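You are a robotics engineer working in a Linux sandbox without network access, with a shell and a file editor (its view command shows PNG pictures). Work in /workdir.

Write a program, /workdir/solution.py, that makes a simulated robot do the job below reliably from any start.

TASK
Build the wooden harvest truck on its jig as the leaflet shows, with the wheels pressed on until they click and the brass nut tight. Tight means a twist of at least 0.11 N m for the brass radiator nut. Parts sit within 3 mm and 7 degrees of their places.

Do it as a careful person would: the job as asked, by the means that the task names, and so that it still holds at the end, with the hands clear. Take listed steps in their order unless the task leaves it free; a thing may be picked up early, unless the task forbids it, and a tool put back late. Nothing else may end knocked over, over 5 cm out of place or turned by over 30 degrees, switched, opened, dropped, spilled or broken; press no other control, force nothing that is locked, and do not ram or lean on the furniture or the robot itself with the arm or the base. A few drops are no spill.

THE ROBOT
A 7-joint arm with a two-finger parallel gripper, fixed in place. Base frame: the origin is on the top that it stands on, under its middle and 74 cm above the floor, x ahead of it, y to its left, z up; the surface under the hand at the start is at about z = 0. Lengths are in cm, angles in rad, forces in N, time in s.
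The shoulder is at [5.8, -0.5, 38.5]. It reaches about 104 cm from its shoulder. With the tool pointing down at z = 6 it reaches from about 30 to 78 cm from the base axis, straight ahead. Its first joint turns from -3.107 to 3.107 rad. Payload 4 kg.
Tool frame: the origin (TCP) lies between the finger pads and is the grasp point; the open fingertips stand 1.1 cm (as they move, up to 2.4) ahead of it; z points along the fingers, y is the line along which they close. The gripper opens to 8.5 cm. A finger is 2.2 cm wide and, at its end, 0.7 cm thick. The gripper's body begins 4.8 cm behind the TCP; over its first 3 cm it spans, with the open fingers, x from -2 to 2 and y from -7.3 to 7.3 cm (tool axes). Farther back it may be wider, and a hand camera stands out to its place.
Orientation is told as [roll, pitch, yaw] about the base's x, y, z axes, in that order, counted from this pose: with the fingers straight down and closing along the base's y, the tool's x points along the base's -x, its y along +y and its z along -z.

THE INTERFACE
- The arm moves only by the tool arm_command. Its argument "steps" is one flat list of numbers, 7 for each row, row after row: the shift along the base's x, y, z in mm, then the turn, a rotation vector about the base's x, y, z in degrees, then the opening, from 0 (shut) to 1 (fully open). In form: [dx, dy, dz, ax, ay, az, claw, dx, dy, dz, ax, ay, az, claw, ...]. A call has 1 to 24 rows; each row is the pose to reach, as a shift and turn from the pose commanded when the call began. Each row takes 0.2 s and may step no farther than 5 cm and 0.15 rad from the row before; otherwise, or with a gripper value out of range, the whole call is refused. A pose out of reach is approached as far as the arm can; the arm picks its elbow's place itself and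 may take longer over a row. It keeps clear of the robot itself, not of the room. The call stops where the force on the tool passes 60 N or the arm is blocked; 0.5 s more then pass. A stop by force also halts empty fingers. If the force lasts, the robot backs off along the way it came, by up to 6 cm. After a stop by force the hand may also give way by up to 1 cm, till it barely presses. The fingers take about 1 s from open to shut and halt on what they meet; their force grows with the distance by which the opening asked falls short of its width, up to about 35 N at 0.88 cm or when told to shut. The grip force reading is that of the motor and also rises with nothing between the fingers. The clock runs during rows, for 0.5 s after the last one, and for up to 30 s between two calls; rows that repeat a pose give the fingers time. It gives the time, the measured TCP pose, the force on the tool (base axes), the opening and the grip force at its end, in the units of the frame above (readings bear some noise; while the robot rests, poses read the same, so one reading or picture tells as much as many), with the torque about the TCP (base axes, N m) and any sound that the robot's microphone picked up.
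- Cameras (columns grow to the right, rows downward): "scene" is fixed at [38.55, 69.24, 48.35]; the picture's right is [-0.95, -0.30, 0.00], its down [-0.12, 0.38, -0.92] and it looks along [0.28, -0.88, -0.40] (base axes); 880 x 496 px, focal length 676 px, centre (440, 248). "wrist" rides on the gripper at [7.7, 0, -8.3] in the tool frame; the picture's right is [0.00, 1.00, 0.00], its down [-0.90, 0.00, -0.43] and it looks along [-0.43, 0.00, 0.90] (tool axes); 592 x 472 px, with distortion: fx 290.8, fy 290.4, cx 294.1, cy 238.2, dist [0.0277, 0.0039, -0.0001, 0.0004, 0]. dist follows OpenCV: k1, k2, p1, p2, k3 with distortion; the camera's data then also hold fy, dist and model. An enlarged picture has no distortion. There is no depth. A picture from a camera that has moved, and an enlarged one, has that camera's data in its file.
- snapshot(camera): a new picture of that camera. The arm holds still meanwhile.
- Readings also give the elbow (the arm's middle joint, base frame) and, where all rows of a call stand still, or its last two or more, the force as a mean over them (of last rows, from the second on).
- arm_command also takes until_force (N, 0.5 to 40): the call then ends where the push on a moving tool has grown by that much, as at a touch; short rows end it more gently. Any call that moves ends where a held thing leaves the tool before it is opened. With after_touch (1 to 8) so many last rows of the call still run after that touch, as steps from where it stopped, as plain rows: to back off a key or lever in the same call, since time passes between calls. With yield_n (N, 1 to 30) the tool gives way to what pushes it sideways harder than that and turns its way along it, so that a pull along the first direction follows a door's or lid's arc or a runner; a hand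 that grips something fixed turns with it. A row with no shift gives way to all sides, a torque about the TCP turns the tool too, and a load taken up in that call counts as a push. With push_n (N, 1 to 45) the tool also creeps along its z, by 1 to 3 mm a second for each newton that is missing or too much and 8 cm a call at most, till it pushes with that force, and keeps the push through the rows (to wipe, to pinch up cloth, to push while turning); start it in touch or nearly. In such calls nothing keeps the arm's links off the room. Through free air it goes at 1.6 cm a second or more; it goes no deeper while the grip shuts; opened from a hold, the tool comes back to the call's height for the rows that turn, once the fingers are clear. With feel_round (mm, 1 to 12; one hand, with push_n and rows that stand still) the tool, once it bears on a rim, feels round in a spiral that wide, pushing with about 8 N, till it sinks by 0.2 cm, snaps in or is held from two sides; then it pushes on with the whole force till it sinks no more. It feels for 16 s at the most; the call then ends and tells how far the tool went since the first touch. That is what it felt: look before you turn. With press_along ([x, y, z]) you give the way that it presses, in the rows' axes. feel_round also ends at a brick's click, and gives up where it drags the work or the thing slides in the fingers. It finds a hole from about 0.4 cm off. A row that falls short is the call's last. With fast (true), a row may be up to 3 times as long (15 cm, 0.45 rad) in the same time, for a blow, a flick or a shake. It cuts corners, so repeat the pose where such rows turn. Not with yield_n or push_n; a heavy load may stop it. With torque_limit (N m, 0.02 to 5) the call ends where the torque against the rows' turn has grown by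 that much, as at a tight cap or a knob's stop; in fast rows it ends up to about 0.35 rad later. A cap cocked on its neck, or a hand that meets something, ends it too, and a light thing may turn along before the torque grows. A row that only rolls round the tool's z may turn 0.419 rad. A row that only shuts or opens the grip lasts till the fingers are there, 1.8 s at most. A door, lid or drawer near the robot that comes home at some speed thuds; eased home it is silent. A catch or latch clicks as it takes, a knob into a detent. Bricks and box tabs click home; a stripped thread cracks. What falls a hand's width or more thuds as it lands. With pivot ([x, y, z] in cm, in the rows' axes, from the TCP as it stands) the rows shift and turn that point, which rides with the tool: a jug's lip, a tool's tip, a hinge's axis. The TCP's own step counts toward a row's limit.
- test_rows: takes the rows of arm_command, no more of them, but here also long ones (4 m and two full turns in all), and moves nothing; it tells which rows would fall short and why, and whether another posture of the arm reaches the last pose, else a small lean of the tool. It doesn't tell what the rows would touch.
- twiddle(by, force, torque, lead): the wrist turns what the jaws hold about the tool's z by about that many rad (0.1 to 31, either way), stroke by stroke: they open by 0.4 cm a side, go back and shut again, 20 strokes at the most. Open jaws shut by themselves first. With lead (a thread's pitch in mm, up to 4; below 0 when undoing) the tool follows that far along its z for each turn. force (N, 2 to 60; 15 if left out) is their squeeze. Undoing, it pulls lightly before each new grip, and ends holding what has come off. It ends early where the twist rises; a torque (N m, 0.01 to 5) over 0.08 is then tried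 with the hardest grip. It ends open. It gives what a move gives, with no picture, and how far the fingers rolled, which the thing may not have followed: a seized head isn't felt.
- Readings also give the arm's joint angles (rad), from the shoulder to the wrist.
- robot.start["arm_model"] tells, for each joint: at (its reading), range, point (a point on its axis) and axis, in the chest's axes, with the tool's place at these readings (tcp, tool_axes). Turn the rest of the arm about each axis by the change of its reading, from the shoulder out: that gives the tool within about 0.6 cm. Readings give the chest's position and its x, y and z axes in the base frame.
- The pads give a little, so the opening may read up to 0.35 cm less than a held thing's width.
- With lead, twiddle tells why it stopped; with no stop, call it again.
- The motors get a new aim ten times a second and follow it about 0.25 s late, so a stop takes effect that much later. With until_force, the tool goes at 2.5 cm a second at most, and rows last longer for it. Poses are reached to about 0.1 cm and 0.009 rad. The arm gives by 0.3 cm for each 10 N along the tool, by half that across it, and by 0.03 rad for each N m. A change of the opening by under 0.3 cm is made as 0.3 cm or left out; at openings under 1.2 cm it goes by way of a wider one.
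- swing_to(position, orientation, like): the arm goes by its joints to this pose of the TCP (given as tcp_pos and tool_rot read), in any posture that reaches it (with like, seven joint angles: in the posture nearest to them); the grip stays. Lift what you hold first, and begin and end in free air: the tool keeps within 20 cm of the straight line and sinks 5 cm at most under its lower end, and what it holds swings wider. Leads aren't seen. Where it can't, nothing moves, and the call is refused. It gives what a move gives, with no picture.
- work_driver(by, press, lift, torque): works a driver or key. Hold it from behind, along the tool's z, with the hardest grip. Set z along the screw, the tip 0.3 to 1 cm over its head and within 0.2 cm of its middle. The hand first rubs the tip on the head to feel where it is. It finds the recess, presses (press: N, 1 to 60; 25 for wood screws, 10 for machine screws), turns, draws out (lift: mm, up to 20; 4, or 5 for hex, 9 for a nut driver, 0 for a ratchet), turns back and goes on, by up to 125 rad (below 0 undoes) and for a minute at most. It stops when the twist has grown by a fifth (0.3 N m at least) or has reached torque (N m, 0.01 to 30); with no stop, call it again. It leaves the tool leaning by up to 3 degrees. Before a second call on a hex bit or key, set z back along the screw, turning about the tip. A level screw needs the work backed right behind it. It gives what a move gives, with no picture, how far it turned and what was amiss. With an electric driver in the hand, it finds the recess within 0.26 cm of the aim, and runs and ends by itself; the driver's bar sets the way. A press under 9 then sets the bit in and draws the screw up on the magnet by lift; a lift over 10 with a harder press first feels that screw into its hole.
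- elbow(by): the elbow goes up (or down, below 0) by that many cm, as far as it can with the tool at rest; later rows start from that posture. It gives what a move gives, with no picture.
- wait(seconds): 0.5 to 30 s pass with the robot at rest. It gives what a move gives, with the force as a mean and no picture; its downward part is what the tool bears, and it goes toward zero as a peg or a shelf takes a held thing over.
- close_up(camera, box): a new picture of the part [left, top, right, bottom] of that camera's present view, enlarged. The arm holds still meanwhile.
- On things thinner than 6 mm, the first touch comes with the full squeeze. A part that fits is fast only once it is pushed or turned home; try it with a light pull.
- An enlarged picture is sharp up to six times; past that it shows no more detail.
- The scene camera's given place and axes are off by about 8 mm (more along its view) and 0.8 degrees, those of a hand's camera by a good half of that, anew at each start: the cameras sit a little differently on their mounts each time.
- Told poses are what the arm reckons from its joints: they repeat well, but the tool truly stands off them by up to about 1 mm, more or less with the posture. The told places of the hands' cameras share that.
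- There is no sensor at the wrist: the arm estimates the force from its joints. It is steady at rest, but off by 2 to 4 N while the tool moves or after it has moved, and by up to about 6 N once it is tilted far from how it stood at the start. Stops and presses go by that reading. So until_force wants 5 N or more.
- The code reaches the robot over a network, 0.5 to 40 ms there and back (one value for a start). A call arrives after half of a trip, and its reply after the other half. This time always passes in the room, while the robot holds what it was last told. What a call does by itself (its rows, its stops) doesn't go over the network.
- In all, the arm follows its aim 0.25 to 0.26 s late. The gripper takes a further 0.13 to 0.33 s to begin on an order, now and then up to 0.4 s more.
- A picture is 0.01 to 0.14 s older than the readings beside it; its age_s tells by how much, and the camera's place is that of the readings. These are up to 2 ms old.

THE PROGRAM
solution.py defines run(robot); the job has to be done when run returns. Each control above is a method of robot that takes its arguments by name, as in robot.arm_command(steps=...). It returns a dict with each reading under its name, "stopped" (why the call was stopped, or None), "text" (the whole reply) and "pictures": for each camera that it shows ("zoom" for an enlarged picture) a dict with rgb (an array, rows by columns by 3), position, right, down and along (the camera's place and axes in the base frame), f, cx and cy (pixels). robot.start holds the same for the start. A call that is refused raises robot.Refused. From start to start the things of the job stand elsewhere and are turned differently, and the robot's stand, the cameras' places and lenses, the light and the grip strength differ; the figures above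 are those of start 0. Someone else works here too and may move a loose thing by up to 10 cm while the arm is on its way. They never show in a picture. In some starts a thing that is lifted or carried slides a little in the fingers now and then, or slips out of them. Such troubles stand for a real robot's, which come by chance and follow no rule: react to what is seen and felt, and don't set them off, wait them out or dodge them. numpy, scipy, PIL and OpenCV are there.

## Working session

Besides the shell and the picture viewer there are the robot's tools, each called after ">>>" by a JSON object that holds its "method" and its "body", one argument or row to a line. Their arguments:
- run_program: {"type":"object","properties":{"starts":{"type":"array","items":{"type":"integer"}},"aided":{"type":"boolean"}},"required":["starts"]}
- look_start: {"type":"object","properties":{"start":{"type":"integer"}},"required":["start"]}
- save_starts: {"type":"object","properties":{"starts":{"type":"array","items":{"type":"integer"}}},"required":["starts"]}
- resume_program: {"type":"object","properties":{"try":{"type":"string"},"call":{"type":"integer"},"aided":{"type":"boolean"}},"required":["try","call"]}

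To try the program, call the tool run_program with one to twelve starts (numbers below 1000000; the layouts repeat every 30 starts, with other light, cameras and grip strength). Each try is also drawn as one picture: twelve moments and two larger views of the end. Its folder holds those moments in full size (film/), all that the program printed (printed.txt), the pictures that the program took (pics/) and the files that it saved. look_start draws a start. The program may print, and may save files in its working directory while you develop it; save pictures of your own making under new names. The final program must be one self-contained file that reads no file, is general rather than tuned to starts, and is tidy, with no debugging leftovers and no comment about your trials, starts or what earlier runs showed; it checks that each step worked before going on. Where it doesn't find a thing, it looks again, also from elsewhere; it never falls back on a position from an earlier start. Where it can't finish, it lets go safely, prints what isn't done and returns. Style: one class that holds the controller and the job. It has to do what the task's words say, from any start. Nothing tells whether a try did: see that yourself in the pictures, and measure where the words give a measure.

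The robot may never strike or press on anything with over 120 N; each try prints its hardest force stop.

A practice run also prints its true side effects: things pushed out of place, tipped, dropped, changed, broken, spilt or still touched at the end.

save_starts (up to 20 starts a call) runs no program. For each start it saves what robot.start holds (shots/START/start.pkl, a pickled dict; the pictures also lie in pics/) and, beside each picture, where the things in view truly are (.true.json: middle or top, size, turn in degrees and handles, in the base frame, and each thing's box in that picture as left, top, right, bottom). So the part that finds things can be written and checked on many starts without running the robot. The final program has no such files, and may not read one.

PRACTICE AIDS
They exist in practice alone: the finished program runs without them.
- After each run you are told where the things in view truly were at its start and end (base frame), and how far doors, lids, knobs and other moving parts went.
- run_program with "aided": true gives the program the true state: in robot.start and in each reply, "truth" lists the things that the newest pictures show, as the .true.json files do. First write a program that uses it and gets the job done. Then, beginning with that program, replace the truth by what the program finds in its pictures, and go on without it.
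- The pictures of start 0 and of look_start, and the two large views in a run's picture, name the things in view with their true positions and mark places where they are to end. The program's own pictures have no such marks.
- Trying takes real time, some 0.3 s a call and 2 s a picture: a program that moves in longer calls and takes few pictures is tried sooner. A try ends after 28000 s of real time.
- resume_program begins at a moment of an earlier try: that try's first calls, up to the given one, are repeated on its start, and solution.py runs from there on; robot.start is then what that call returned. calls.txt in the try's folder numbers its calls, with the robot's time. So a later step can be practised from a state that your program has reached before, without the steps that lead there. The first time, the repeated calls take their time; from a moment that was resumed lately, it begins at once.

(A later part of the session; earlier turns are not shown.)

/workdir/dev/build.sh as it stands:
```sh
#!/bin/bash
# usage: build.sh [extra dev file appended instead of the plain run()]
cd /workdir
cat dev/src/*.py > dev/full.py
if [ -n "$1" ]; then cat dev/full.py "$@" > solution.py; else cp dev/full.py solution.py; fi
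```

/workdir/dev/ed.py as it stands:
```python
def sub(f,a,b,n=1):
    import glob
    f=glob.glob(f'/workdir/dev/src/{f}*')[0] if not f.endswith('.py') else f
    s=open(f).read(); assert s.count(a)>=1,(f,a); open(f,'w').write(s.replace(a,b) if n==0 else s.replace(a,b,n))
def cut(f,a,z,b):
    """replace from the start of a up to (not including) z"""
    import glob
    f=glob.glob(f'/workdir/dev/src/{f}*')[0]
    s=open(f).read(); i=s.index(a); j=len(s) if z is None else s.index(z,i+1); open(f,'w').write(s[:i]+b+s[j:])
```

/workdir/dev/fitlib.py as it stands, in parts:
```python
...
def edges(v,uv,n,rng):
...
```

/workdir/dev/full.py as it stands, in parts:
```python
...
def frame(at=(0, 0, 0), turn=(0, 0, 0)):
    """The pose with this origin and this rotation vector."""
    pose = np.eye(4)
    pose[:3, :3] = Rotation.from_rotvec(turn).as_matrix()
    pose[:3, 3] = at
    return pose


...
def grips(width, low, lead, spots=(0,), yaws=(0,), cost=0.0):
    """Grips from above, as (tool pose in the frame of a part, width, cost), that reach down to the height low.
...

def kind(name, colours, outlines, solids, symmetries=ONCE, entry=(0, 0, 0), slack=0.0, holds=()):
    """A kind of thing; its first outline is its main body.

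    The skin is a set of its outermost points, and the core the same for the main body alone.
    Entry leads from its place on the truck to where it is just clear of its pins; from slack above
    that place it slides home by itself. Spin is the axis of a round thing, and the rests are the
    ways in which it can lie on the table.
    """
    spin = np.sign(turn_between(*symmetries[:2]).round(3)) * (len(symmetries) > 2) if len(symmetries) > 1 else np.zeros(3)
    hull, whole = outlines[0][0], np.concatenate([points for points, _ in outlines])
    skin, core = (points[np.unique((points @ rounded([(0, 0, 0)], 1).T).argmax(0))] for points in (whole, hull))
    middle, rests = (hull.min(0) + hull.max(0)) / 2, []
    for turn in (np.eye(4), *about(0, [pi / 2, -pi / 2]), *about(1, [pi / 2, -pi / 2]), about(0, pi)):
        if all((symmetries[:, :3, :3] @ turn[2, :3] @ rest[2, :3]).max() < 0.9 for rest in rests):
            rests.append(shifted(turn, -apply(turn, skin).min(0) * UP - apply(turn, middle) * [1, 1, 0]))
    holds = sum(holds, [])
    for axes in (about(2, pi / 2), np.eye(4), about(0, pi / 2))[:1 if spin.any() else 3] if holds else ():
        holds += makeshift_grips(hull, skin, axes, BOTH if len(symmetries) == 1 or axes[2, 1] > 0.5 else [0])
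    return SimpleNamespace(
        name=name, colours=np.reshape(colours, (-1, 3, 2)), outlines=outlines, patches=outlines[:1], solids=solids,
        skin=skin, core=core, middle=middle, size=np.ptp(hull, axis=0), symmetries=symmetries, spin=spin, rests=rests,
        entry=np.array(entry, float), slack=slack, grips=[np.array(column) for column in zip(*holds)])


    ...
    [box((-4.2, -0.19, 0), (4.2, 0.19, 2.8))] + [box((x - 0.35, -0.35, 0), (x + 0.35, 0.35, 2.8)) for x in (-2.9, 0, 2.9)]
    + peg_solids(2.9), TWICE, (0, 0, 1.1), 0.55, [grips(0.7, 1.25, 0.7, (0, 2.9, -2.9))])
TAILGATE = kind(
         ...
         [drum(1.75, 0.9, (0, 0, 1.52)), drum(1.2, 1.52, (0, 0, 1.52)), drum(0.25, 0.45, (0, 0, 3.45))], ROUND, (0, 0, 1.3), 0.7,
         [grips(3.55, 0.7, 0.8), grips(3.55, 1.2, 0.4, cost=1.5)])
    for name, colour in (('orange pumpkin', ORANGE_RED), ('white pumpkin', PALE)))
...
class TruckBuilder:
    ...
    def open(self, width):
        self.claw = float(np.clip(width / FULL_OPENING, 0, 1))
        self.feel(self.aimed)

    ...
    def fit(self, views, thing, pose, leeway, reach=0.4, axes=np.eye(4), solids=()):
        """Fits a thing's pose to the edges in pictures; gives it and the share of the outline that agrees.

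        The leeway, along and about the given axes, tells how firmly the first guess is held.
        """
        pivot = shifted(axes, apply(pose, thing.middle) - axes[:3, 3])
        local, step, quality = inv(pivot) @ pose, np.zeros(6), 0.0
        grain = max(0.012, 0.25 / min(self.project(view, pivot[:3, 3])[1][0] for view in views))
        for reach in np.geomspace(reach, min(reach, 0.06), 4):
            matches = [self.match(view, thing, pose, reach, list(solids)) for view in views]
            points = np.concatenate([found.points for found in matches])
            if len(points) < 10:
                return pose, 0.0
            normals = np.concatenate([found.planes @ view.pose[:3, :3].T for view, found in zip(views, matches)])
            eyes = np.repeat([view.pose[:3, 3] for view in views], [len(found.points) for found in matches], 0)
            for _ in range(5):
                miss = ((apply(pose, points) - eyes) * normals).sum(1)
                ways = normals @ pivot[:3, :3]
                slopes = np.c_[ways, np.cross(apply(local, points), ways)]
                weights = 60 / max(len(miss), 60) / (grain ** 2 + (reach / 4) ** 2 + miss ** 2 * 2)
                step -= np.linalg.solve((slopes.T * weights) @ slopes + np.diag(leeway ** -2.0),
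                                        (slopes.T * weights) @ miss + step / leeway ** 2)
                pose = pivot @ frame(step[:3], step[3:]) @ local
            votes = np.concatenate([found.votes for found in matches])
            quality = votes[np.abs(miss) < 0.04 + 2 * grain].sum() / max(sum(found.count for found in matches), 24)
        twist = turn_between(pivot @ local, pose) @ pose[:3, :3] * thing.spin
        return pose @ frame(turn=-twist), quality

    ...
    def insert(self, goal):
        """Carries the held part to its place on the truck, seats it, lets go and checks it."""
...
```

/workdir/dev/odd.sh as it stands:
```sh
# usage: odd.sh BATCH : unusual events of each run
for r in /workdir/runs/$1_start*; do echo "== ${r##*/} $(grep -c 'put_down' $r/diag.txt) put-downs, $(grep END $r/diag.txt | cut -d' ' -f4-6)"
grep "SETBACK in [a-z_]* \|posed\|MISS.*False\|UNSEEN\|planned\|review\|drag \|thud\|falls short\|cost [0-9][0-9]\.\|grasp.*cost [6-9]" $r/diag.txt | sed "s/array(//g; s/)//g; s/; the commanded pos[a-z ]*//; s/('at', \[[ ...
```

View /tmp/m.png

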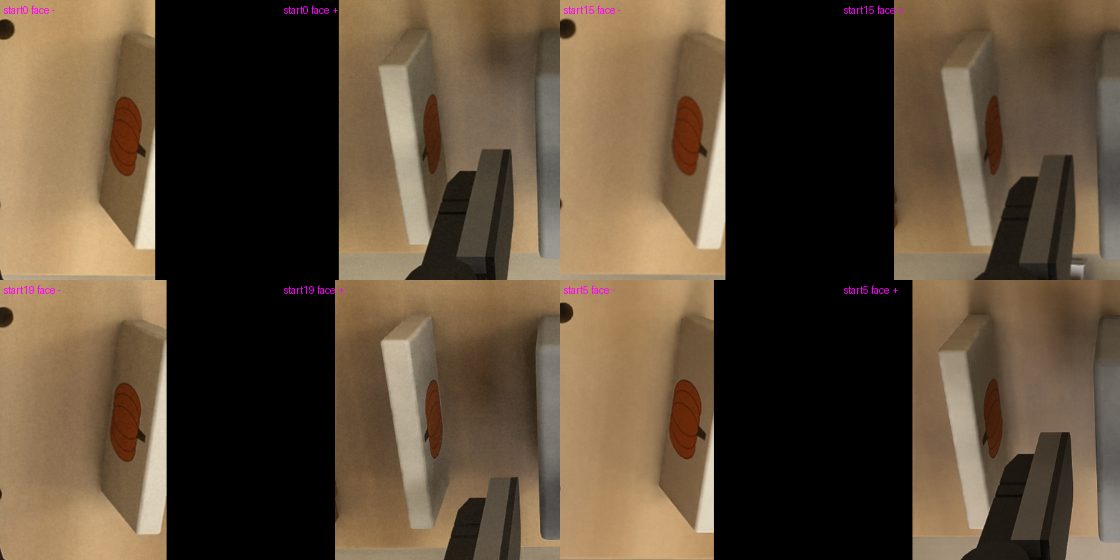

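```bash
cd /workdir; cat > /tmp/e.py <<'E'
import sys; sys.path.insert(0,'/workdir/dev')
from ed import *
sub('20',"slack=0.0, holds=()):","slack=0.0, holds=(), clarity=1.0):")
sub('20',"""    ways in which it can lie on the table.
""","""    ways in which it can lie on the table. Clarity is the share of its outlines that shows as edges.
""")
sub('20',"entry=np.array(entry, float), slack=slack,","entry=np.array(entry, float), slack=slack, clarity=clarity,")
sub('20',"[grips(0.7, 1.25, 0.7, (0, 2.9, -2.9))])","[grips(0.7, 1.25, 0.7, (0, 2.9, -2.9))], 0.85)")
sub('20',"grips(3.55, 1.2, 0.4, cost=1.5)])","grips(3.55, 1.2, 0.4, cost=1.5)], 0.92)")
sub('40',"return pose @ frame(turn=-twist), quality","return pose @ frame(turn=-twist), quality / thing.clarity")
E
python3 /tmp/e.py; dev/build.sh dev/diag.py; python3 -c "exec(open('dev/full.py').read())"
```

```text
(no output)
```

>>> {"method": "run_program", "body": {
  "starts": [32,33,34,35,37,38,39,40,43,44,45,47],
  "aided": true
}}

```text
start 32: the program ran to its end; ended at 968 s after 480 calls; force stops 0; side effects: none; picture: runs/032_start32/film.png
truly, at the start (base frame, cm): teal truck hood middle [95.1, -18.7, 1.7], turned -28.0 degrees; teal truck cab middle [78.8, -4.6, 3.3], turned 154.0 degrees; slatted truck side middle [24.8, -19.4, 2.7], turned -153.0 degrees; slatted truck side middle [26.5, -22.8, 2.7], turned -153.0 degrees; cream truck tailgate middle [23.1, -16.0, 2.6], turned -63.0 degrees; silver truck grille middle [21.4, -12.6, 2.9], turned -63.0 degrees; little hay bale middle [51.4, -23.7, 0.8], turned -175.0 degrees; orange wooden pumpkin middle [55.6, -1.4, 2.0], turned -61.0 degrees; white wooden pumpkin middle [17.9, -3.2, 2.0], turned 72.0 degrees; wooden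 truck wheel middle [69.5, -15.6, 3.3], turned -153.0 degrees; wooden truck wheel middle [71.3, -19.2, 3.3], turned -153.0 degrees; wooden truck wheel middle [73.1, -22.7, 3.3], turned -153.0 degrees; wooden truck wheel middle [74.9, -26.3, 3.3], turned -153.0 degrees; brass radiator nut middle [85.4, 3.3, 0.9], turned 47.0 degrees; rail holder middle [24.0, -17.7, 0.9], turned -153.0 degrees; truck leaflet middle [63.1, -42.5, 13.3], turned -178.0 degrees
truly, at the end (base frame, cm): teal truck hood middle [60.2, -12.1, 5.9], turned 180.0 degrees; teal truck cab middle [53.9, -12.0, 7.5], turned -180.0 degrees; slatted truck side middle [46.6, -9.6, 5.1], turned 179.0 degrees; slatted truck side middle [46.6, -14.4, 5.1], turned 0.0 degrees; cream truck tailgate middle [41.9, -12.0, 5.0], turned 0.0 degrees; silver truck grille middle [64.0, -12.1, 5.3], turned 180.0 degrees; little hay bale middle [46.7, -12.1, 5.0], turned 180.0 degrees; orange wooden pumpkin middle [48.7, -12.0, 7.8], turned -78.0 degrees; white wooden pumpkin middle [44.7, -12.0, 7.8], turned -48.0 degrees; wooden truck wheel middle [60.3, -16.2, 3.5], turned 180.0 degrees; wooden truck wheel middle [46.1, -16.1, 3.5], turned 180.0 degrees; wooden truck wheel middle [60.4, -7.9, 3.5], turned 180.0 degrees; wooden truck wheel middle [46.2, -7.9, 3.5], turned 0.0 degrees; brass radiator nut middle [61.4, -12.1, 8.4], turned 81.0 degrees; wooden truck chassis middle [53.1, -12.0, 5.6], turned 180.0 degrees; rail holder middle [24.0, -17.7, 0.9], turned -153.0 degrees
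The truck is built.

start 33: the program ran to its end; ended at 823 s after 420 calls; force stops 0; side effects: none; picture: runs/032_start33/film.png
truly, at the start (base frame, cm): teal truck hood middle [52.4, 58.8, 1.7], turned 30.0 degrees; teal truck cab middle [74.4, 47.1, 3.3], turned -123.0 degrees; slatted truck side middle [36.8, 4.1, 2.7], turned -107.0 degrees; slatted truck side middle [40.4, 3.0, 2.7], turned -107.0 degrees; cream truck tailgate middle [33.2, 5.2, 2.6], turned -17.0 degrees; silver truck grille middle [29.5, 6.4, 2.9], turned -17.0 degrees; little hay bale middle [38.5, 34.7, 0.8], turned 142.0 degrees; orange wooden pumpkin middle [22.4, 22.5, 2.0], turned 75.0 degrees; white wooden pumpkin middle [18.0, -2.5, 2.0], turned -5.0 degrees; wooden truck wheel middle [52.0, 45.5, 3.3], turned -108.0 degrees; wooden truck wheel middle [55.8, 44.2, 3.3], turned -108.0 degrees; wooden truck wheel middle [59.6, 43.0, 3.3], turned -108.0 degrees; wooden truck wheel middle [63.4, 41.8, 3.3], turned -108.0 degrees; brass radiator nut middle [31.1, 26.3, 0.9], turned 113.0 degrees
truly, at the end (base frame, cm): teal truck hood middle [51.1, 34.1, 5.9], turned -136.0 degrees; teal truck cab middle [46.7, 29.7, 7.5], turned -136.0 degrees; slatted truck side middle [39.7, 26.4, 5.1], turned 44.0 degrees; slatted truck side middle [43.1, 22.9, 5.1], turned 44.0 degrees; cream truck tailgate middle [38.0, 21.3, 5.0], turned 44.0 degrees; silver truck grille middle [53.9, 36.7, 5.3], turned -136.0 degrees; little hay bale middle [41.4, 24.6, 5.0], turned -136.0 degrees; orange wooden pumpkin middle [42.8, 26.1, 7.8], turned -109.0 degrees; white wooden pumpkin middle [40.0, 23.2, 7.8], turned -80.0 degrees; wooden truck wheel middle [54.1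, 31.2, 3.5], turned -136.0 degrees; wooden truck wheel middle [43.9, 21.3, 3.5], turned -136.0 degrees; wooden truck wheel middle [48.4, 37.1, 3.5], turned 44.0 degrees; wooden truck wheel middle [38.2, 27.3, 3.5], turned -136.0 degrees; brass radiator nut middle [52.0, 34.9, 8.5], turned -132.0 degrees; wooden truck chassis middle [46.0, 29.1, 5.6], turned -136.0 degrees; rail holder middle [35.0, 4.7, 0.9], turned -107.0 degrees
The truck is built.

start 34: the program ran to its end; ended at 1036 s after 499 calls; force stops 0; side effects: none; picture: runs/032_start34/film.png
truly, at the start (base frame, cm): teal truck hood middle [83.0, -26.1, 1.7], turned 11.0 degrees; teal truck cab middle [91.4, -6.2, 3.3], turned 167.0 degrees; slatted truck side middle [31.5, -13.0, 2.7], turned -171.0 degrees; slatted truck side middle [32.1, -16.7, 2.7], turned -171.0 degrees; cream truck tailgate middle [30.9, -9.2, 2.6], turned -81.0 degrees; silver truck grille middle [30.3, -5.5, 2.9], turned -81.0 degrees; little hay bale middle [51.4, -25.3, 0.8], turned -65.0 degrees; orange wooden pumpkin middle [19.8, -11.4, 2.0], turned 46.0 degrees; white wooden pumpkin middle [7.1, -17.5, 2.0], turned -62.0 degrees; wooden truck wheel middle [75.9, 4.3, 3.3], turned -169.0 degrees; wooden truck wheel middle [76.6, 0.4, 3.3], turned -169.0 degrees; wooden truck wheel middle [77.4, -3.6, 3.3], turned -169.0 degrees; wooden truck wheel middle [78.1, -7.5, 3.3], turned -169.0 degrees; brass radiator nut middle [85.1, 3.0, 0.9], turned 146.0 degrees; truck leaflet middle [64.9, -43.2, 13.3], turned 177.0 degrees; wooden truck chassis middle [53.1, -12.0, 5.6], turned 180.0 degrees
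truly, at the end (base frame, cm): teal truck hood middle [60.2, -12.0, 5.9], turned -179.0 degrees; teal truck cab middle [54.0, -12.0, 7.5], turned -179.0 degrees; slatted truck side middle [46.7, -9.7, 5.1], turned -180.0 degrees; slatted truck side middle [46.8, -14.5, 5.1], turned 1.0 degrees; cream truck tailgate middle [42.0, -12.1, 5.0], turned -180.0 degrees; silver truck grille middle [64.0, -11.9, 5.3], turned -179.0 degrees; little hay bale middle [46.8, -12.1, 5.0], turned -179.0 degrees; orange wooden pumpkin middle [48.7, -12.0, 7.8], turned -73.0 degrees; white wooden pumpkin middle [44.7, -12.1, 7.8], turned 60.0 degrees; wooden truck wheel middle [60.5, -16.1, 3.5], turned -180.0 degrees; wooden truck wheel middle [46.3, -16.2, 3.5], turned -180.0 degrees; wooden truck wheel middle [60.4, -7.8, 3.5], turned -180.0 degrees; wooden truck wheel middle [46.2, -8.0, 3.5], turned -180.0 degrees; brass radiator nut middle [61.4, -12.0, 8.4], turned 170.0 degrees; wooden truck chassis middle [53.1, -12.0, 5.6], turned -180.0 degrees; rail holder middle [31.2, -11.1, 0.9], turned -171.0 degrees
cab: the held thing left the tool; the commanded pose is now the measured one
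The truck is built.

start 35: the program ran to its end; ended at 876 s after 440 calls; force stops 0; side effects: none; picture: runs/032_start35/film.png
truly, at the start (base frame, cm): teal truck hood middle [60.8, -29.2, 1.7], turned -7.0 degrees; teal truck cab middle [74.3, -31.2, 3.3], turned 140.0 degrees; slatted truck side middle [40.9, 10.9, 2.7], turned 142.0 degrees; slatted truck side middle [38.5, 7.9, 2.7], turned 142.0 degrees; cream truck tailgate middle [43.2, 13.9, 2.6], turned -128.0 degrees; silver truck grille middle [45.5, 16.9, 2.9], turned -128.0 degrees; little hay bale middle [58.8, 8.9, 0.8], turned -82.0 degrees; orange wooden pumpkin middle [35.5, -8.7, 2.0], turned 41.0 degrees; white wooden pumpkin middle [32.3, 4.4, 2.0], turned 167.0 degrees; wooden truck wheel middle [83.6, -12.6, 3.3], turned 138.0 degrees; wooden truck wheel middle [80.9, -15.5, 3.3], turned 138.0 degrees; wooden truck wheel middle [78.3, -18.5, 3.3], turned 138.0 degrees; wooden truck wheel middle [75.6, -21.5, 3.3], turned 138.0 degrees; brass radiator nut middle [48.5, -10.9, 0.9], turned 115.0 degrees; truck leaflet middle [34.5, -32.0, 13.3], turned 131.0 degrees; wooden truck chassis middle [57.3, -10.7, 5.6], turned 135.0 degrees
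truly, at the end (base frame, cm): teal truck hood middle [62.4, -15.6, 5.9], turned 135.0 degrees; teal truck cab middle [57.9, -11.2, 7.5], turned 135.0 degrees; slatted truck side middle [51.1, -7.8, 5.1], turned 135.0 degrees; slatted truck side middle [54.6, -4.4, 5.1], turned 135.0 degrees; cream truck tailgate middle [49.5, -2.7, 5.0], turned 136.0 degrees; silver truck grille middle [65.0, -18.4, 5.3], turned 135.0 degrees; little hay bale middle [52.8, -6.1, 5.0], turned 135.0 degrees; orange wooden pumpkin middle [54.3, -7.5, 7.8], turned -169.0 degrees; white wooden pumpkin middle [51.4, -4.7, 7.8], turned 124.0 degrees; wooden truck wheel middle [55.4, -2.8, 3.5], turned -45.0 degrees; wooden truck wheel middle [65.4, -12.9, 3.5], turned 135.0 degrees; wooden truck wheel middle [49.5, -8.6, 3.5], turned -45.0 degrees; wooden truck wheel middle [59.6, -18.7, 3.5], turned -45.0 degrees; brass radiator nut middle [63.2, -16.5, 8.5], turned 112.0 degrees; wooden truck chassis middle [57.3, -10.6, 5.6], turned 135.0 degrees; rail holder middle [42.0, 12.4, 0.9], turned 142.0 degrees
The truck is built.

start 37: the program ran to its end; ended at 852 s after 423 calls; force stops 0; side effects: none; picture: runs/032_start37/film.png
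truly, at the start (base frame, cm): teal truck hood middle [42.5, 34.6, 1.7], turned -121.0 degrees; teal truck cab middle [35.6, 21.1, 3.3], turned 123.0 degrees; slatted truck side middle [35.2, 77.4, 2.7], turned 94.0 degrees; slatted truck side middle [31.4, 77.1, 2.7], turned 94.0 degrees; cream truck tailgate middle [39.0, 77.7, 2.6], turned -176.0 degrees; silver truck grille middle [42.8, 77.9, 2.9], turned -176.0 degrees; little hay bale middle [46.1, 65.4, 0.8], turned -179.0 degrees; orange wooden pumpkin middle [49.8, 59.0, 2.0], turned 17.0 degrees; white wooden pumpkin middle [23.6, 58.6, 2.0], turned 27.0 degrees; wooden truck wheel middle [34.3, 31.8, 3.3], turned 82.0 degrees; wooden truck wheel middle [30.3, 32.3, 3.3], turned 82.0 degrees; wooden truck wheel middle [26.3, 32.9, 3.3], turned 82.0 degrees; wooden truck wheel middle [22.4, 33.4, 3.3], turned 82.0 degrees; brass radiator nut middle [42.1, 10.4, 0.9], turned -173.0 degrees; wooden truck chassis middle [33.0, 51.9, 5.6], turned 90.0 degrees; wheel holder middle [28.3, 32.5, 0.7], turned 82.0 degrees
truly, at the end (base frame, cm): teal truck hood middle [33.0, 44.8, 5.9], turned 90.0 degrees; teal truck cab middle [33.0, 51.0, 7.5], turned 90.0 degrees; slatted truck side middle [35.5, 58.2, 5.1], turned 89.0 degrees; slatted truck side middle [30.6, 58.3, 5.1], turned 89.0 degrees; cream truck tailgate middle [33.1, 63.0, 5.0], turned 89.0 degrees; silver truck grille middle [32.9, 41.0, 5.3], turned 90.0 degrees; little hay bale middle [33.1, 58.2, 5.0], turned -90.0 degrees; orange wooden pumpkin middle [33.0, 56.2, 7.8], turned -88.0 degrees; white wooden pumpkin middle [33.0, 60.3, 7.8], turned 149.0 degrees; wooden truck wheel middle [28.8, 44.6, 3.5], turned -90.0 degrees; wooden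 truck wheel middle [28.9, 58.8, 3.5], turned -90.0 degrees; wooden truck wheel middle [37.1, 44.5, 3.5], turned 90.0 degrees; wooden truck wheel middle [37.2, 58.7, 3.5], turned 90.0 degrees; brass radiator nut middle [32.9, 43.6, 8.5], turned -45.0 degrees; wooden truck chassis middle [33.0, 51.9, 5.6], turned 90.0 degrees; rail holder middle [37.1, 77.5, 0.9], turned 94.0 degrees
The truck is built.

start 38: the program ran to its end; ended at 1440 s after 620 calls; force stops 0; side effects: none; picture: runs/032_start38/film.png
truly, at the start (base frame, cm): teal truck hood middle [48.8, 29.5, 1.7], turned -124.0 degrees; teal truck cab middle [35.8, 14.7, 3.3], turned 78.0 degrees; slatted truck side middle [40.5, 74.4, 2.7], turned 123.0 degrees; slatted truck side middle [37.3, 72.3, 2.7], turned 123.0 degrees; cream truck tailgate middle [43.7, 76.4, 2.6], turned -147.0 degrees; silver truck grille middle [46.9, 78.5, 2.9], turned -147.0 degrees; little hay bale middle [43.3, 57.1, 0.8], turned 76.0 degrees; orange wooden pumpkin middle [24.9, 42.7, 2.0], turned 35.0 degrees; white wooden pumpkin middle [20.9, 59.2, 2.0], turned -73.0 degrees; wooden truck wheel middle [39.7, 34.8, 3.3], turned 117.0 degrees; wooden truck wheel middle [36.2, 33.0, 3.3], turned 117.0 degrees; wooden truck wheel middle [32.6, 31.2, 3.3], turned 117.0 degrees; wooden truck wheel middle [29.1, 29.3, 3.3], turned 117.0 degrees; brass radiator nut middle [19.1, 53.1, 0.9], turned 13.0 degrees; wooden truck chassis middle [33.0, 51.9, 5.6], turned 90.0 degrees; wheel holder middle [34.5, 32.0, 0.7], turned 117.0 degrees
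truly, at the end (base frame, cm): teal truck hood middle [33.0, 44.8, 5.9], turned 90.0 degrees; teal truck cab middle [33.0, 51.0, 7.5], turned 89.0 degrees; slatted truck side middle [35.5, 58.2, 5.1], turned -90.0 degrees; slatted truck side middle [30.6, 58.2, 5.1], turned 90.0 degrees; cream truck tailgate middle [33.2, 63.0, 5.0], turned -91.0 degrees; silver truck grille middle [32.9, 41.0, 5.3], turned 89.0 degrees; little hay bale middle [33.0, 58.3, 5.0], turned 89.0 degrees; orange wooden pumpkin middle [33.1, 56.3, 7.8], turned -132.0 degrees; white wooden pumpkin middle [33.1, 60.3, 7.8], turned 33.0 degrees; wooden truck wheel middle [28.8, 44.6, 3.5], turned -91.0 degrees; wooden truck wheel middle [28.9, 58.8, 3.5], turned -91.0 degrees; wooden truck wheel middle [37.1, 44.5, 3.5], turned 89.0 degrees; wooden truck wheel middle [37.2, 58.7, 3.5], turned 89.0 degrees; brass radiator nut middle [32.9, 43.6, 8.5], turned -167.0 degrees; wooden truck chassis middle [33.0, 51.9, 5.6], turned 89.0 degrees; rail holder middle [42.0, 75.4, 0.9], turned 123.0 degrees
grille: the held thing left the tool; the commanded pose is now the measured one
grille: the grille is not where it was
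side: the part in the hand could not be lined up
side: the held thing left the tool; the commanded pose is now the measured one
The truck is built.

start 39: the program ran to its end; ended at 861 s after 447 calls; force stops 0; side effects: none; picture: runs/032_start39/film.png
truly, at the start (base frame, cm): teal truck hood middle [42.7, 17.0, 1.7], turned 87.0 degrees; teal truck cab middle [32.8, -13.0, 3.3], turned 56.0 degrees; slatted truck side middle [75.4, 29.8, 2.7], turned 25.0 degrees; slatted truck side middle [73.8, 33.3, 2.7], turned 25.0 degrees; cream truck tailgate middle [77.0, 26.3, 2.6], turned 115.0 degrees; silver truck grille middle [78.5, 22.9, 2.9], turned 115.0 degrees; little hay bale middle [56.3, -5.5, 0.8], turned 85.0 degrees; orange wooden pumpkin middle [50.1, 29.5, 2.0], turned -118.0 degrees; white wooden pumpkin middle [58.0, 28.4, 2.0], turned 20.0 degrees; wooden truck wheel middle [39.8, -1.1, 3.3], turned 37.0 degrees; wooden truck wheel middle [37.4, 2.1, 3.3], turned 37.0 degrees; wooden truck wheel middle [35.0, 5.4, 3.3], turned 37.0 degrees; wooden truck wheel middle [32.6, 8.6, 3.3], turned 37.0 degrees; brass radiator nut middle [50.9, 22.3, 0.9], turned -95.0 degrees; truck leaflet middle [29.6, 36.8, 13.3], turned 52.0 degrees; wooden truck chassis middle [53.0, 13.4, 5.6], turned 45.0 degrees
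truly, at the end (base frame, cm): teal truck hood middle [47.9, 8.4, 5.9], turned 45.0 degrees; teal truck cab middle [52.3, 12.7, 7.5], turned 45.0 degrees; slatted truck side middle [55.8, 19.6, 5.1], turned 44.0 degrees; slatted truck side middle [59.2, 16.1, 5.1], turned 45.0 degrees; cream truck tailgate middle [60.8, 21.2, 5.0], turned -135.0 degrees; silver truck grille middle [45.2, 5.7, 5.3], turned 44.0 degrees; little hay bale middle [57.5, 17.9, 5.0], turned 45.0 degrees; orange wooden pumpkin middle [56.1, 16.5, 7.8], turned -60.0 degrees; white wooden pumpkin middle [58.9, 19.3, 7.8], turned 7.0 degrees; wooden truck wheel middle [44.9, 11.2, 3.5], turned -135.0 degrees; wooden truck wheel middle [55.0, 21.2, 3.5], turned -135.0 degrees; wooden truck wheel middle [50.7, 5.3, 3.5], turned 45.0 degrees; wooden truck wheel middle [60.8, 15.3, 3.5], turned 45.0 degrees; brass radiator nut middle [47.1, 7.5, 8.4], turned -151.0 degrees; wooden truck chassis middle [53.0, 13.4, 5.6], turned 45.0 degrees; rail holder middle [76.2, 28.1, 0.9], turned 25.0 degrees
The truck is built.

start 40: the program ran to its end; ended at 872 s after 457 calls; force stops 0; side effects: none; picture: runs/032_start40/film.png
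truly, at the start (base frame, cm): teal truck hood middle [79.9, 13.2, 1.7], turned 85.0 degrees; teal truck cab middle [82.3, 45.6, 3.3], turned 165.0 degrees; slatted truck side middle [19.7, 39.5, 2.7], turned 171.0 degrees; slatted truck side middle [19.1, 35.8, 2.7], turned 171.0 degrees; cream truck tailgate middle [20.3, 43.3, 2.6], turned -99.0 degrees; silver truck grille middle [20.9, 47.0, 2.9], turned -99.0 degrees; little hay bale middle [54.8, 23.6, 0.8], turned 125.0 degrees; orange wooden pumpkin middle [47.9, 46.1, 2.0], turned 78.0 degrees; white wooden pumpkin middle [0.8, 30.6, 2.0], turned -23.0 degrees; wooden truck wheel middle [69.8, 42.2, 3.3], turned 167.0 degrees; wooden truck wheel middle [68.9, 38.3, 3.3], turned 167.0 degrees; wooden truck wheel middle [68.0, 34.4, 3.3], turned 167.0 degrees; wooden truck wheel middle [67.1, 30.5, 3.3], turned 167.0 degrees; brass radiator nut middle [44.8, 21.7, 0.9], turned -162.0 degrees; rail holder middle [20.0, 41.4, 0.9], turned 171.0 degrees; wooden truck chassis middle [48.1, 33.0, 5.6], turned 180.0 degrees
truly, at the end (base frame, cm): teal truck hood middle [55.1, 32.9, 5.9], turned -180.0 degrees; teal truck cab middle [49.0, 33.0, 7.5], turned 180.0 degrees; slatted truck side middle [41.6, 30.6, 5.1], turned 179.0 degrees; slatted truck side middle [41.7, 35.5, 5.1], turned 179.0 degrees; cream truck tailgate middle [36.9, 33.1, 5.0], turned 179.0 degrees; silver truck grille middle [59.0, 32.9, 5.3], turned 179.0 degrees; little hay bale middle [41.7, 33.0, 5.0], turned 179.0 degrees; orange wooden pumpkin middle [43.7, 33.0, 7.8], turned -162.0 degrees; white wooden pumpkin middle [39.7, 33.1, 7.8], turned -72.0 degrees; wooden truck wheel middle [41.2, 37.2, 3.5], turned 179.0 degrees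; wooden truck wheel middle [55.4, 37.0, 3.5], turned 179.0 degrees; wooden truck wheel middle [41.1, 28.9, 3.5], turned 179.0 degrees; wooden truck wheel middle [55.3, 28.8, 3.5], turned -1.0 degrees; brass radiator nut middle [56.4, 32.9, 8.5], turned -148.0 degrees; wooden truck chassis middle [48.1, 33.0, 5.6], turned 179.0 degrees; rail holder middle [20.0, 41.4, 0.9], turned 171.0 degrees
The truck is built.

start 43: the program ran to its end; ended at 830 s after 438 calls; force stops 0; side effects: none; picture: runs/032_start43/film.png
truly, at the start (base frame, cm): teal truck hood middle [51.8, 48.0, 1.7], turned -49.0 degrees; teal truck cab middle [72.0, 47.0, 3.3], turned 144.0 degrees; slatted truck side middle [24.1, 36.8, 2.7], turned -161.0 degrees; slatted truck side middle [25.3, 33.2, 2.7], turned -161.0 degrees; cream truck tailgate middle [22.8, 40.4, 2.6], turned -71.0 degrees; silver truck grille middle [21.6, 44.0, 2.9], turned -71.0 degrees; little hay bale middle [45.6, 20.3, 0.8], turned 94.0 degrees; orange wooden pumpkin middle [10.6, 33.2, 2.0], turned 106.0 degrees; white wooden pumpkin middle [21.5, 17.3, 2.0], turned -98.0 degrees; wooden truck wheel middle [72.8, 29.5, 3.3], turned 166.0 degrees; wooden truck wheel middle [71.8, 25.6, 3.3], turned 166.0 degrees; wooden truck wheel middle [70.8, 21.7, 3.3], turned 166.0 degrees; wooden truck wheel middle [69.8, 17.9, 3.3], turned 166.0 degrees; brass radiator nut middle [80.1, 42.1, 0.9], turned -12.0 degrees; truck leaflet middle [60.6, 1.2, 13.3], turned -179.0 degrees; wheel holder middle [71.4, 23.7, 0.7], turned 166.0 degrees
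truly, at the end (base frame, cm): teal truck hood middle [55.2, 33.0, 5.9], turned 180.0 degrees; teal truck cab middle [49.0, 32.9, 7.5], turned 180.0 degrees; slatted truck side middle [41.7, 30.5, 5.1], turned 180.0 degrees; slatted truck side middle [41.7, 35.4, 5.1], turned 180.0 degrees; cream truck tailgate middle [36.9, 32.9, 5.0], turned -180.0 degrees; silver truck grille middle [59.0, 32.9, 5.3], turned 180.0 degrees; little hay bale middle [41.7, 33.0, 5.0], turned 0.0 degrees; orange wooden pumpkin middle [43.7, 33.0, 7.8], turned 117.0 degrees; white wooden pumpkin middle [39.7, 32.9, 7.8], turned 4.0 degrees; wooden truck wheel middle [41.2, 37.1, 3.5], turned 180.0 degrees; wooden truck wheel middle [55.4, 37.1, 3.5], turned 0.0 degrees; wooden truck wheel middle [55.4, 28.8, 3.5], turned 0.0 degrees; wooden truck wheel middle [41.2, 28.8, 3.5], turned 0.0 degrees; brass radiator nut middle [56.4, 32.9, 8.4], turned 70.0 degrees; wooden truck chassis middle [48.1, 33.0, 5.6], turned 180.0 degrees; rail holder middle [23.4, 38.6, 0.9], turned -161.0 degrees
The truck is built.

start 44: the program ran to its end; ended at 879 s after 440 calls; force stops 0; side effects: none; picture: runs/032_start44/film.png
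truly, at the start (base frame, cm): teal truck hood middle [84.6, -26.8, 1.7], turned -161.0 degrees; teal truck cab middle [79.3, 0.6, 3.3], turned 155.0 degrees; slatted truck side middle [25.7, -11.7, 2.7], turned -160.0 degrees; slatted truck side middle [27.0, -15.3, 2.7], turned -160.0 degrees; cream truck tailgate middle [24.4, -8.2, 2.6], turned -70.0 degrees; silver truck grille middle [23.0, -4.6, 2.9], turned -70.0 degrees; little hay bale middle [52.1, -23.3, 0.8], turned -11.0 degrees; orange wooden pumpkin middle [62.4, 0.8, 2.0], turned 61.0 degrees; white wooden pumpkin middle [7.8, -15.4, 2.0], turned -170.0 degrees; wooden truck wheel middle [71.2, -13.3, 3.3], turned 149.0 degrees; wooden truck wheel middle [69.1, -16.7, 3.3], turned 149.0 degrees; wooden truck wheel middle [67.1, -20.1, 3.3], turned 149.0 degrees; wooden truck wheel middle [65.0, -23.6, 3.3], turned 149.0 degrees; brass radiator nut middle [40.6, -17.4, 0.9], turned -52.0 degrees; wooden truck chassis middle [48.1, -7.0, 5.6], turned -180.0 degrees; wheel holder middle [68.2, -18.5, 0.7], turned 149.0 degrees
truly, at the end (base frame, cm): teal truck hood middle [55.1, -7.0, 5.9], turned -180.0 degrees; teal truck cab middle [49.0, -7.0, 7.5], turned -180.0 degrees; slatted truck side middle [41.7, -4.6, 5.1], turned -180.0 degrees; slatted truck side middle [41.7, -9.5, 5.1], turned -179.0 degrees; cream truck tailgate middle [36.9, -7.1, 5.0], turned -180.0 degrees; silver truck grille middle [59.0, -7.0, 5.3], turned -180.0 degrees; little hay bale middle [41.6, -7.1, 5.0], turned 0.0 degrees; orange wooden pumpkin middle [43.7, -7.1, 7.8], turned -107.0 degrees; white wooden pumpkin middle [39.6, -7.0, 7.8], turned -108.0 degrees; wooden truck wheel middle [41.1, -2.9, 3.5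], turned 0.0 degrees; wooden truck wheel middle [41.2, -11.2, 3.5], turned -180.0 degrees; wooden truck wheel middle [55.3, -2.9, 3.5], turned 0.0 degrees; brass radiator nut middle [56.4, -7.0, 8.5], turned -147.0 degrees; wooden truck chassis middle [48.1, -7.0, 5.6], turned -180.0 degrees; rail holder middle [25.0, -10.0, 0.9], turned -160.0 degrees; truck leaflet middle [35.6, -38.6, 13.3], turned -179.0 degrees
The truck is built.

start 45: the program ran to its end; ended at 812 s after 434 calls; force stops 0; side effects: none; picture: runs/032_start45/film.png
truly, at the start (base frame, cm): teal truck hood middle [46.0, -4.4, 1.7], turned -90.0 degrees; teal truck cab middle [31.7, -15.8, 3.3], turned 58.0 degrees; slatted truck side middle [61.2, 36.5, 2.7], turned 48.0 degrees; slatted truck side middle [58.4, 39.1, 2.7], turned 48.0 degrees; cream truck tailgate middle [64.0, 34.0, 2.6], turned 138.0 degrees; silver truck grille middle [66.8, 31.4, 2.9], turned 138.0 degrees; little hay bale middle [74.1, 25.5, 0.8], turned 164.0 degrees; orange wooden pumpkin middle [85.7, 32.4, 2.0], turned -91.0 degrees; white wooden pumpkin middle [75.3, 47.8, 2.0], turned 121.0 degrees; wooden truck wheel middle [37.1, -1.5, 3.3], turned 46.0 degrees; wooden truck wheel middle [34.2, 1.3, 3.3], turned 46.0 degrees; wooden truck wheel middle [31.4, 4.0, 3.3], turned 46.0 degrees; wooden truck wheel middle [28.5, 6.8, 3.3], turned 46.0 degrees; brass radiator nut middle [14.6, 17.9, 0.9], turned 131.0 degrees; truck leaflet middle [32.2, 39.5, 13.3], turned 42.0 degrees; wooden truck chassis middle [49.4, 16.9, 5.6], turned 45.0 degrees
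truly, at the end (base frame, cm): teal truck hood middle [44.3, 11.9, 5.9], turned 44.0 degrees; teal truck cab middle [48.8, 16.3, 7.5], turned 44.0 degrees; slatted truck side middle [52.3, 23.1, 5.1], turned 44.0 degrees; slatted truck side middle [55.7, 19.6, 5.1], turned 44.0 degrees; cream truck tailgate middle [57.4, 24.7, 5.0], turned 44.0 degrees; silver truck grille middle [41.6, 9.3, 5.3], turned 44.0 degrees; little hay bale middle [54.0, 21.3, 5.0], turned -136.0 degrees; orange wooden pumpkin middle [52.6, 19.9, 7.8], turned 147.0 degrees; white wooden pumpkin middle [55.5, 22.8, 7.8], turned -15.0 degrees; wooden truck wheel middle [41.3, 14.8, 3.5], turned -136.0 degrees; wooden truck wheel middle [51.5, 24.7, 3.5], turned -136.0 degrees; wooden truck wheel middle [47.0, 8.8, 3.5], turned 44.0 degrees; wooden truck wheel middle [57.3, 18.7, 3.5], turned 44.0 degrees; brass radiator nut middle [43.5, 11.1, 8.4], turned -74.0 degrees; wooden truck chassis middle [49.4, 16.9, 5.6], turned 44.0 degrees; rail holder middle [62.6, 35.3, 0.9], turned 48.0 degrees
The truck is built.

start 47: the program ran to its end; ended at 880 s after 465 calls; force stops 0; side effects: none; picture: runs/032_start47/film.png
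truly, at the start (base frame, cm): teal truck hood middle [57.4, 68.8, 1.7], turned 29.0 degrees; teal truck cab middle [43.5, 77.4, 3.3], turned -135.0 degrees; slatted truck side middle [2.5, 34.6, 2.7], turned -161.0 degrees; slatted truck side middle [3.7, 31.0, 2.7], turned -161.0 degrees; cream truck tailgate middle [1.2, 38.2, 2.6], turned -71.0 degrees; silver truck grille middle [0.0, 41.8, 2.9], turned -71.0 degrees; little hay bale middle [15.0, 57.3, 0.8], turned -117.0 degrees; orange wooden pumpkin middle [-12.1, 30.1, 2.0], turned -147.0 degrees; white wooden pumpkin middle [12.1, 25.6, 2.0], turned 103.0 degrees; wooden truck wheel middle [40.2, 57.9, 3.3], turned -107.0 degrees; wooden truck wheel middle [44.0, 56.7, 3.3], turned -107.0 degrees; wooden truck wheel middle [47.8, 55.5, 3.3], turned -107.0 degrees; wooden truck wheel middle [51.7, 54.4, 3.3], turned -107.0 degrees; brass radiator nut middle [36.7, 67.6, 0.9], turned 117.0 degrees; truck leaflet middle [44.7, 23.2, 13.3], turned -135.0 degrees; wooden truck chassis middle [24.8, 50.3, 5.6], turned -135.0 degrees
truly, at the end (base frame, cm): teal truck hood middle [29.8, 55.3, 5.9], turned -136.0 degrees; teal truck cab middle [25.4, 50.9, 7.5], turned -136.0 degrees; slatted truck side middle [21.9, 44.0, 5.1], turned -135.0 degrees; slatted truck side middle [18.5, 47.5, 5.1], turned -135.0 degrees; cream truck tailgate middle [16.9, 42.4, 5.0], turned 44.0 degrees; silver truck grille middle [32.6, 57.9, 5.3], turned -136.0 degrees; little hay bale middle [20.2, 45.7, 5.0], turned -136.0 degrees; orange wooden pumpkin middle [21.7, 47.2, 7.8], turned -116.0 degrees; white wooden pumpkin middle [18.8, 44.4, 7.8], turned -125.0 degrees; wooden truck wheel middle [32.9, 52.4, 3.5],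 turned -135.0 degrees; wooden truck wheel middle [22.8, 42.5, 3.5], turned -135.0 degrees; wooden truck wheel middle [27.1, 58.3, 3.5], turned 45.0 degrees; wooden truck wheel middle [17.0, 48.4, 3.5], turned -135.0 degrees; brass radiator nut middle [30.7, 56.1, 8.4], turned -103.0 degrees; wooden truck chassis middle [24.8, 50.3, 5.6], turned -135.0 degrees; rail holder middle [1.8, 36.4, 0.9], turned -161.0 degrees
The truck is built.
```

```bash
cd /workdir; bash dev/odd.sh 032 140 24; grep -c snap runs/032_start44/diag.txt
```

```text
== 032_start32 2 put-downs, real 942 s
[40 86] planned wheel True 11s
[268 436] posed 85 4 views hood 'on truck', [-6.83, -0.11, 4.78], '+z11' q 0.94 34s
== 032_start33 0 put-downs, real 821 s
[45 84] planned wheel True 12s
== 032_start34 2 put-downs, real 1051 s
[172 283] SETBACK in insert the held thing left the tool[65.05, -14.84, 17.13] op 3.68
[187 316] posed 58 4 views cab False q 0.00 2s
[199 342] posed 62 3 views cab 'on truck', [-21.79, 18.56, -1.42], '+x23' q 0.88 30s
[199 342] planned cab True 41s
[210 388] planned cab True 34s
== 032_start35 1 put-downs, real 873 s
== 032_start37 0 put-downs, real 829 s
[43 62] planned wheel True 14s
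== 032_start38 7 put-downs, real 1426 s
[197 305] planned grille True 66s
[197 305] grasp grille cost 7.2 w 5.6 tilt 45 from +z0 to -y0
[209 351] planned grille True 54s
[211 387] SETBACK in put_down the held thing left the tool[32.3, 12.79, 5.31] op 3.28
[226 428] posed 69 4 views grille 'on truck', [-36.48, -0.64, -3.8 ], '-y0' q 0.84 10s
[226 428] planned grille True 40s
[226 428] grasp grille cost 9.3 w 5.6 tilt 60 from -y0 to -z0
[230 472] SETBACK in grasp the grille is not where it was at [28.08, 19.27, 5.51] op 6.71
[245 515] posed 74 4 views grille 'on truck', [-42.38, 7.32, -3.69], '-y9' q 0.68 7s
[245 515] grasp grille cost 9.6 w 3.2 tilt 24 from -y9 to -x0
[416 999] grasp side cost 6.0 w 0.7 tilt 66 from +x0 to FIT
[437 1052] inspect 134 side [0. 0. 0.] [0. 0. 0.] UNSEEN
[437 1052] SETBACK in insert the part in the hand could not be lined up at [35.51, 56.9, 8.96] op 0.73
[447 1091] grasp side cost 7.5 w 0.7 tilt 66 from -x0 to FIT
[459 1115] SETBACK in insert the held thing left the tool[41.18, 31.83, 10.82] op 0.0
[474 1144] posed 142 4 views side 'on truck', [-19.14, -15.12, -3.74], '-y4' q 0.88 11s
[474 1144] grasp side cost 8.7 w 2.8 tilt 45 from -y4 to +x0
[494 1200] grasp side cost 7.2 w 0.7 tilt 66 from +x0 to FIT
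[522 1258] inspect 154 side [0. 0. 0.] [0. 0. 0.] UNSEEN
[525 1262] MISS side [0.07 0.05 0.43] False
[539 1297] posed 159 4 views side 'on truck', [ 6.41, -2.48, 1.44], '+z0' q 0.86 15s
[539 1297] grasp tailgate cost 6.1 w 5.6 tilt 30 from +z0 to FIT
== 032_start39 2 put-downs, real 878 s
[37 52] planned wheel True 29s
== 032_start40 2 put-downs, real 866 s
[183 298] grasp cab cost 11.4 w 5.8 tilt 60 from +z0 to FIT
== 032_start43 1 put-downs, real 849 s
[43 79] planned wheel True 11s
== 032_start44 0 put-downs, real 902 s
[37 59] planned wheel True 10s
[244 384] posed 80 4 views hood 'on truck', [-6.93, 0.08, 4.74], '+z8' q 1.00 21s
== 032_start45 1 put-downs, real 848 s
== 032_start47 2 put-downs, real 906 s
[44 79] planned wheel True 11s
4
```

View /workdir/runs/032_start44/film.png

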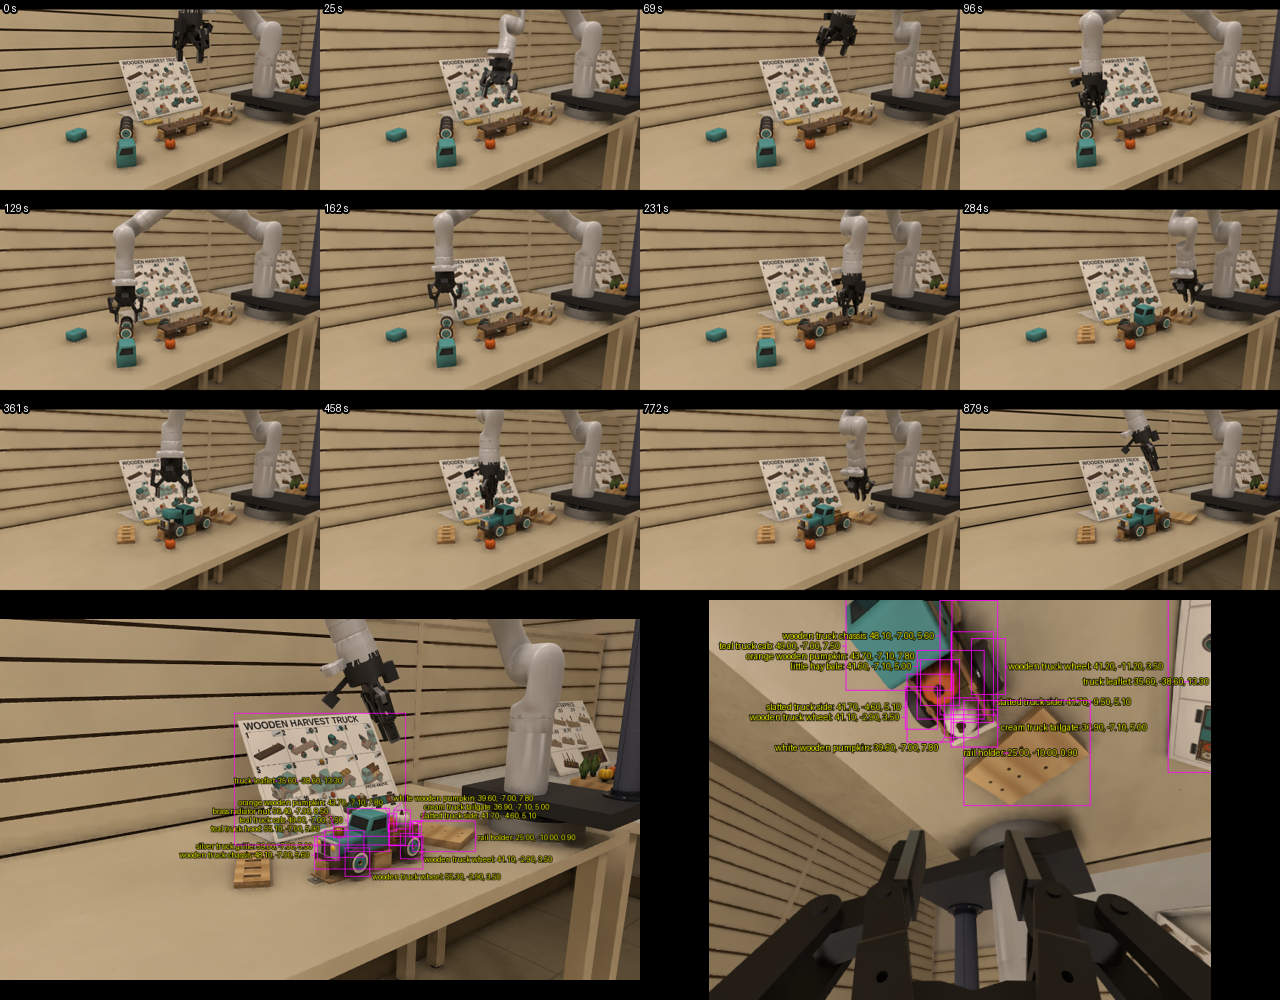

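```bash
cd /workdir; for r in 032_start32 032_start44; do echo == $r; sed -n '/===== hood/,/study hood/p' runs/$r/diag.txt | tail -9 | sed 's/  */ /g; s/array(//g' | cut -c1-150; done; echo; sed -n '/===== grille/,/===== hood/p' runs/032_start38/diag.txt | grep -v "chassis\|arm_command\|study" | sed 's/  */ /g; s/array(//g' | cut -c1-140 | head -34
```

```text
== 032_start32
[247 398] fit 79 chassis [-0.05 -0.01 0.07] [ 0. -0.1 0. ] q 0.82
[248 398] set_on_pins home [ 60.18 -12.14 4.25]
[249 403] arm_command [ 60.12 -12.04 10.85] F [-1.3 -1.1 2.9] op 4.8 stopped in row 17: the force on the tool changed by as much as was ask | 
[250 403] inspect 80 hood [ 0. -0. -0.01] [ 0. -0.1 0.1] 
[251 404] arm_command [ 60.13 -12.04 10.85] F [-3.5 -0.6 8.3] op 4.8 | 
[252 406] arm_command [ 60.12 -12.04 10.85] F [-1.7 -1.1 2.4] op 4.8 stopped in row 7: the force on the tool changed by as much as was aske | 
[255 410] fit 81 chassis [-0.02 0.03 0.02] [ 0.1 -0. 0. ] q 0.70
[255 410] fit 81 hood [0. 0.01 0.27] [-0.2 0.7 -0.3] q 0.00
[256 411] study hood
== 032_start44
[223 343] fit 74 chassis [ 0.02 0.01 -0.05] [-0. -0. 0.] q 0.39
[224 344] set_on_pins home [55.19 -7.13 4.2 ]
[225 348] arm_command [55.69 -7.11 11.12] F [-3.8 0. -3.3] op 4.8 stopped in row 17: the force on the tool changed by as much as was ask | 
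[226 348] inspect 75 hood [-0. -0. -0.] [-0. -0.1 0. ] 
[227 350] arm_command [55.71 -7.11 11.11] F [-7. 0.4 6.6] op 4.8 | 
[228 352] arm_command [55.69 -7.11 11.11] F [-4.3 -0.6 -3.2] op 4.8 stopped in row 7: the force on the tool changed by as much as was aske | 
[231 356] fit 76 chassis [ 0.07 -0.07 0.05] [-0. -0.2 -0. ] q 0.55
[231 356] fit 76 hood [ 0.29 0.02 -0.52] [-1. -0. 1.2] q 0.42
[232 357] study hood

[197 305] ===== grille
[197 305] planned grille True 66s
[197 305] grasp grille cost 7.2 w 5.6 tilt 45 from +z0 to -y0
[202 342] fit 63 grille [ 0.39 -0.08 0.38] [ 0. 0. -0.] q 0.96
[204 344] fit 64 grille [ 0.02 -0.01 0.01] [-0. 0. 0.] q 0.96
[209 351] inspect 65 grille [ 0.01 -0.01 0. ] [ 0. 0.1 -0. ] 
[209 351] planned grille True 54s
[209 351] put_down grille up -y0 tilt 45
[211 387] swing_to [32.3 12.79 5.31] F [ 2.2 -0.1 -0.8] op 3.28 stopped: the held thing left the tool; the commanded pose is now the measure
[211 387] SETBACK in put_down the held thing left the tool; the commanded pose is now the measured one at [32.3, 12.79, 5.31] op 3.28
[211 387] recover grille
[226 428] posed 69 4 views grille spot [31.26 13.67 3.71] ('at', [33.59, 15.38, 0.4 ]), 'on truck', [-36.48, -0.64, -3.8 ]), '-y0') q 0.84 1
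[226 428] TRUTH silver truck grille [33.1, 15.7, 0.4] yaw 145.0 tilt 90 [0.0, 0.8]
[226 428] planned grille True 40s
[226 428] grasp grille cost 9.3 w 5.6 tilt 60 from -y0 to -z0
[230 472] fit 70 grille [ 0.05 -0.56 0.08] [0. 0. 0.] q 0.00
[230 472] SETBACK in grasp the grille is not where it was at [28.08, 19.27, 5.51] op 6.71
[230 472] recover grille
[245 515] posed 74 4 views grille spot [33.59 15.38 0.4 ] ('at', [25.63, 9.48, 0.51]), 'on truck', [-42.38, 7.32, -3.69]), '-y9') q 0.68 7s
[245 515] TRUTH silver truck grille [25.2, 9.8, 0.4] yaw 149.0 tilt 90 [0.0, 0.8]
[245 515] grasp grille cost 9.6 w 3.2 tilt 24 from -y9 to -x0
[249 534] fit 75 grille [ 0.46 0.12 -0.17] [-0. 0. -0.] q 0.70
[251 537] fit 76 grille [-0.07 -0.01 0.04] [0. 0. 0.1] q 0.62
[256 543] inspect 77 grille [-0.06 0.13 -0.06] [ 0.2 0.5 -0.2] 
[256 543] put_down grille up -x0 tilt 60
[260 561] inspect 78 grille [-0.03 0.01 -0.02] [-0. -0.2 -0.1] 
[264 572] grasp grille cost 3.3 w 0.8 tilt 42 from -x0 to FIT
[269 583] fit 79 grille [ 0.35 0.48 -0.36] [-2.6 -0. -2.9] q 0.83
[271 586] fit 80 grille [ 0.06 -0. -0.04] [-0.3 0. -0.4] q 0.85
[276 591] inspect 81 grille [-0.08 -0.02 0.04] [ 0. -0.9 0.4] 
[276 591] insert grille up +z0 tilt 49
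[280 601] inspect 82 grille [-0.06 0. 0.09] [-0.1 0.9 -0.1] 
[283 606] inspect 84 grille [-0.04 -0. 0.03] [ 0.3 -0.2 -0.3] 
[285 607] set_on_pins home [32.91 40.95 4.21]
```

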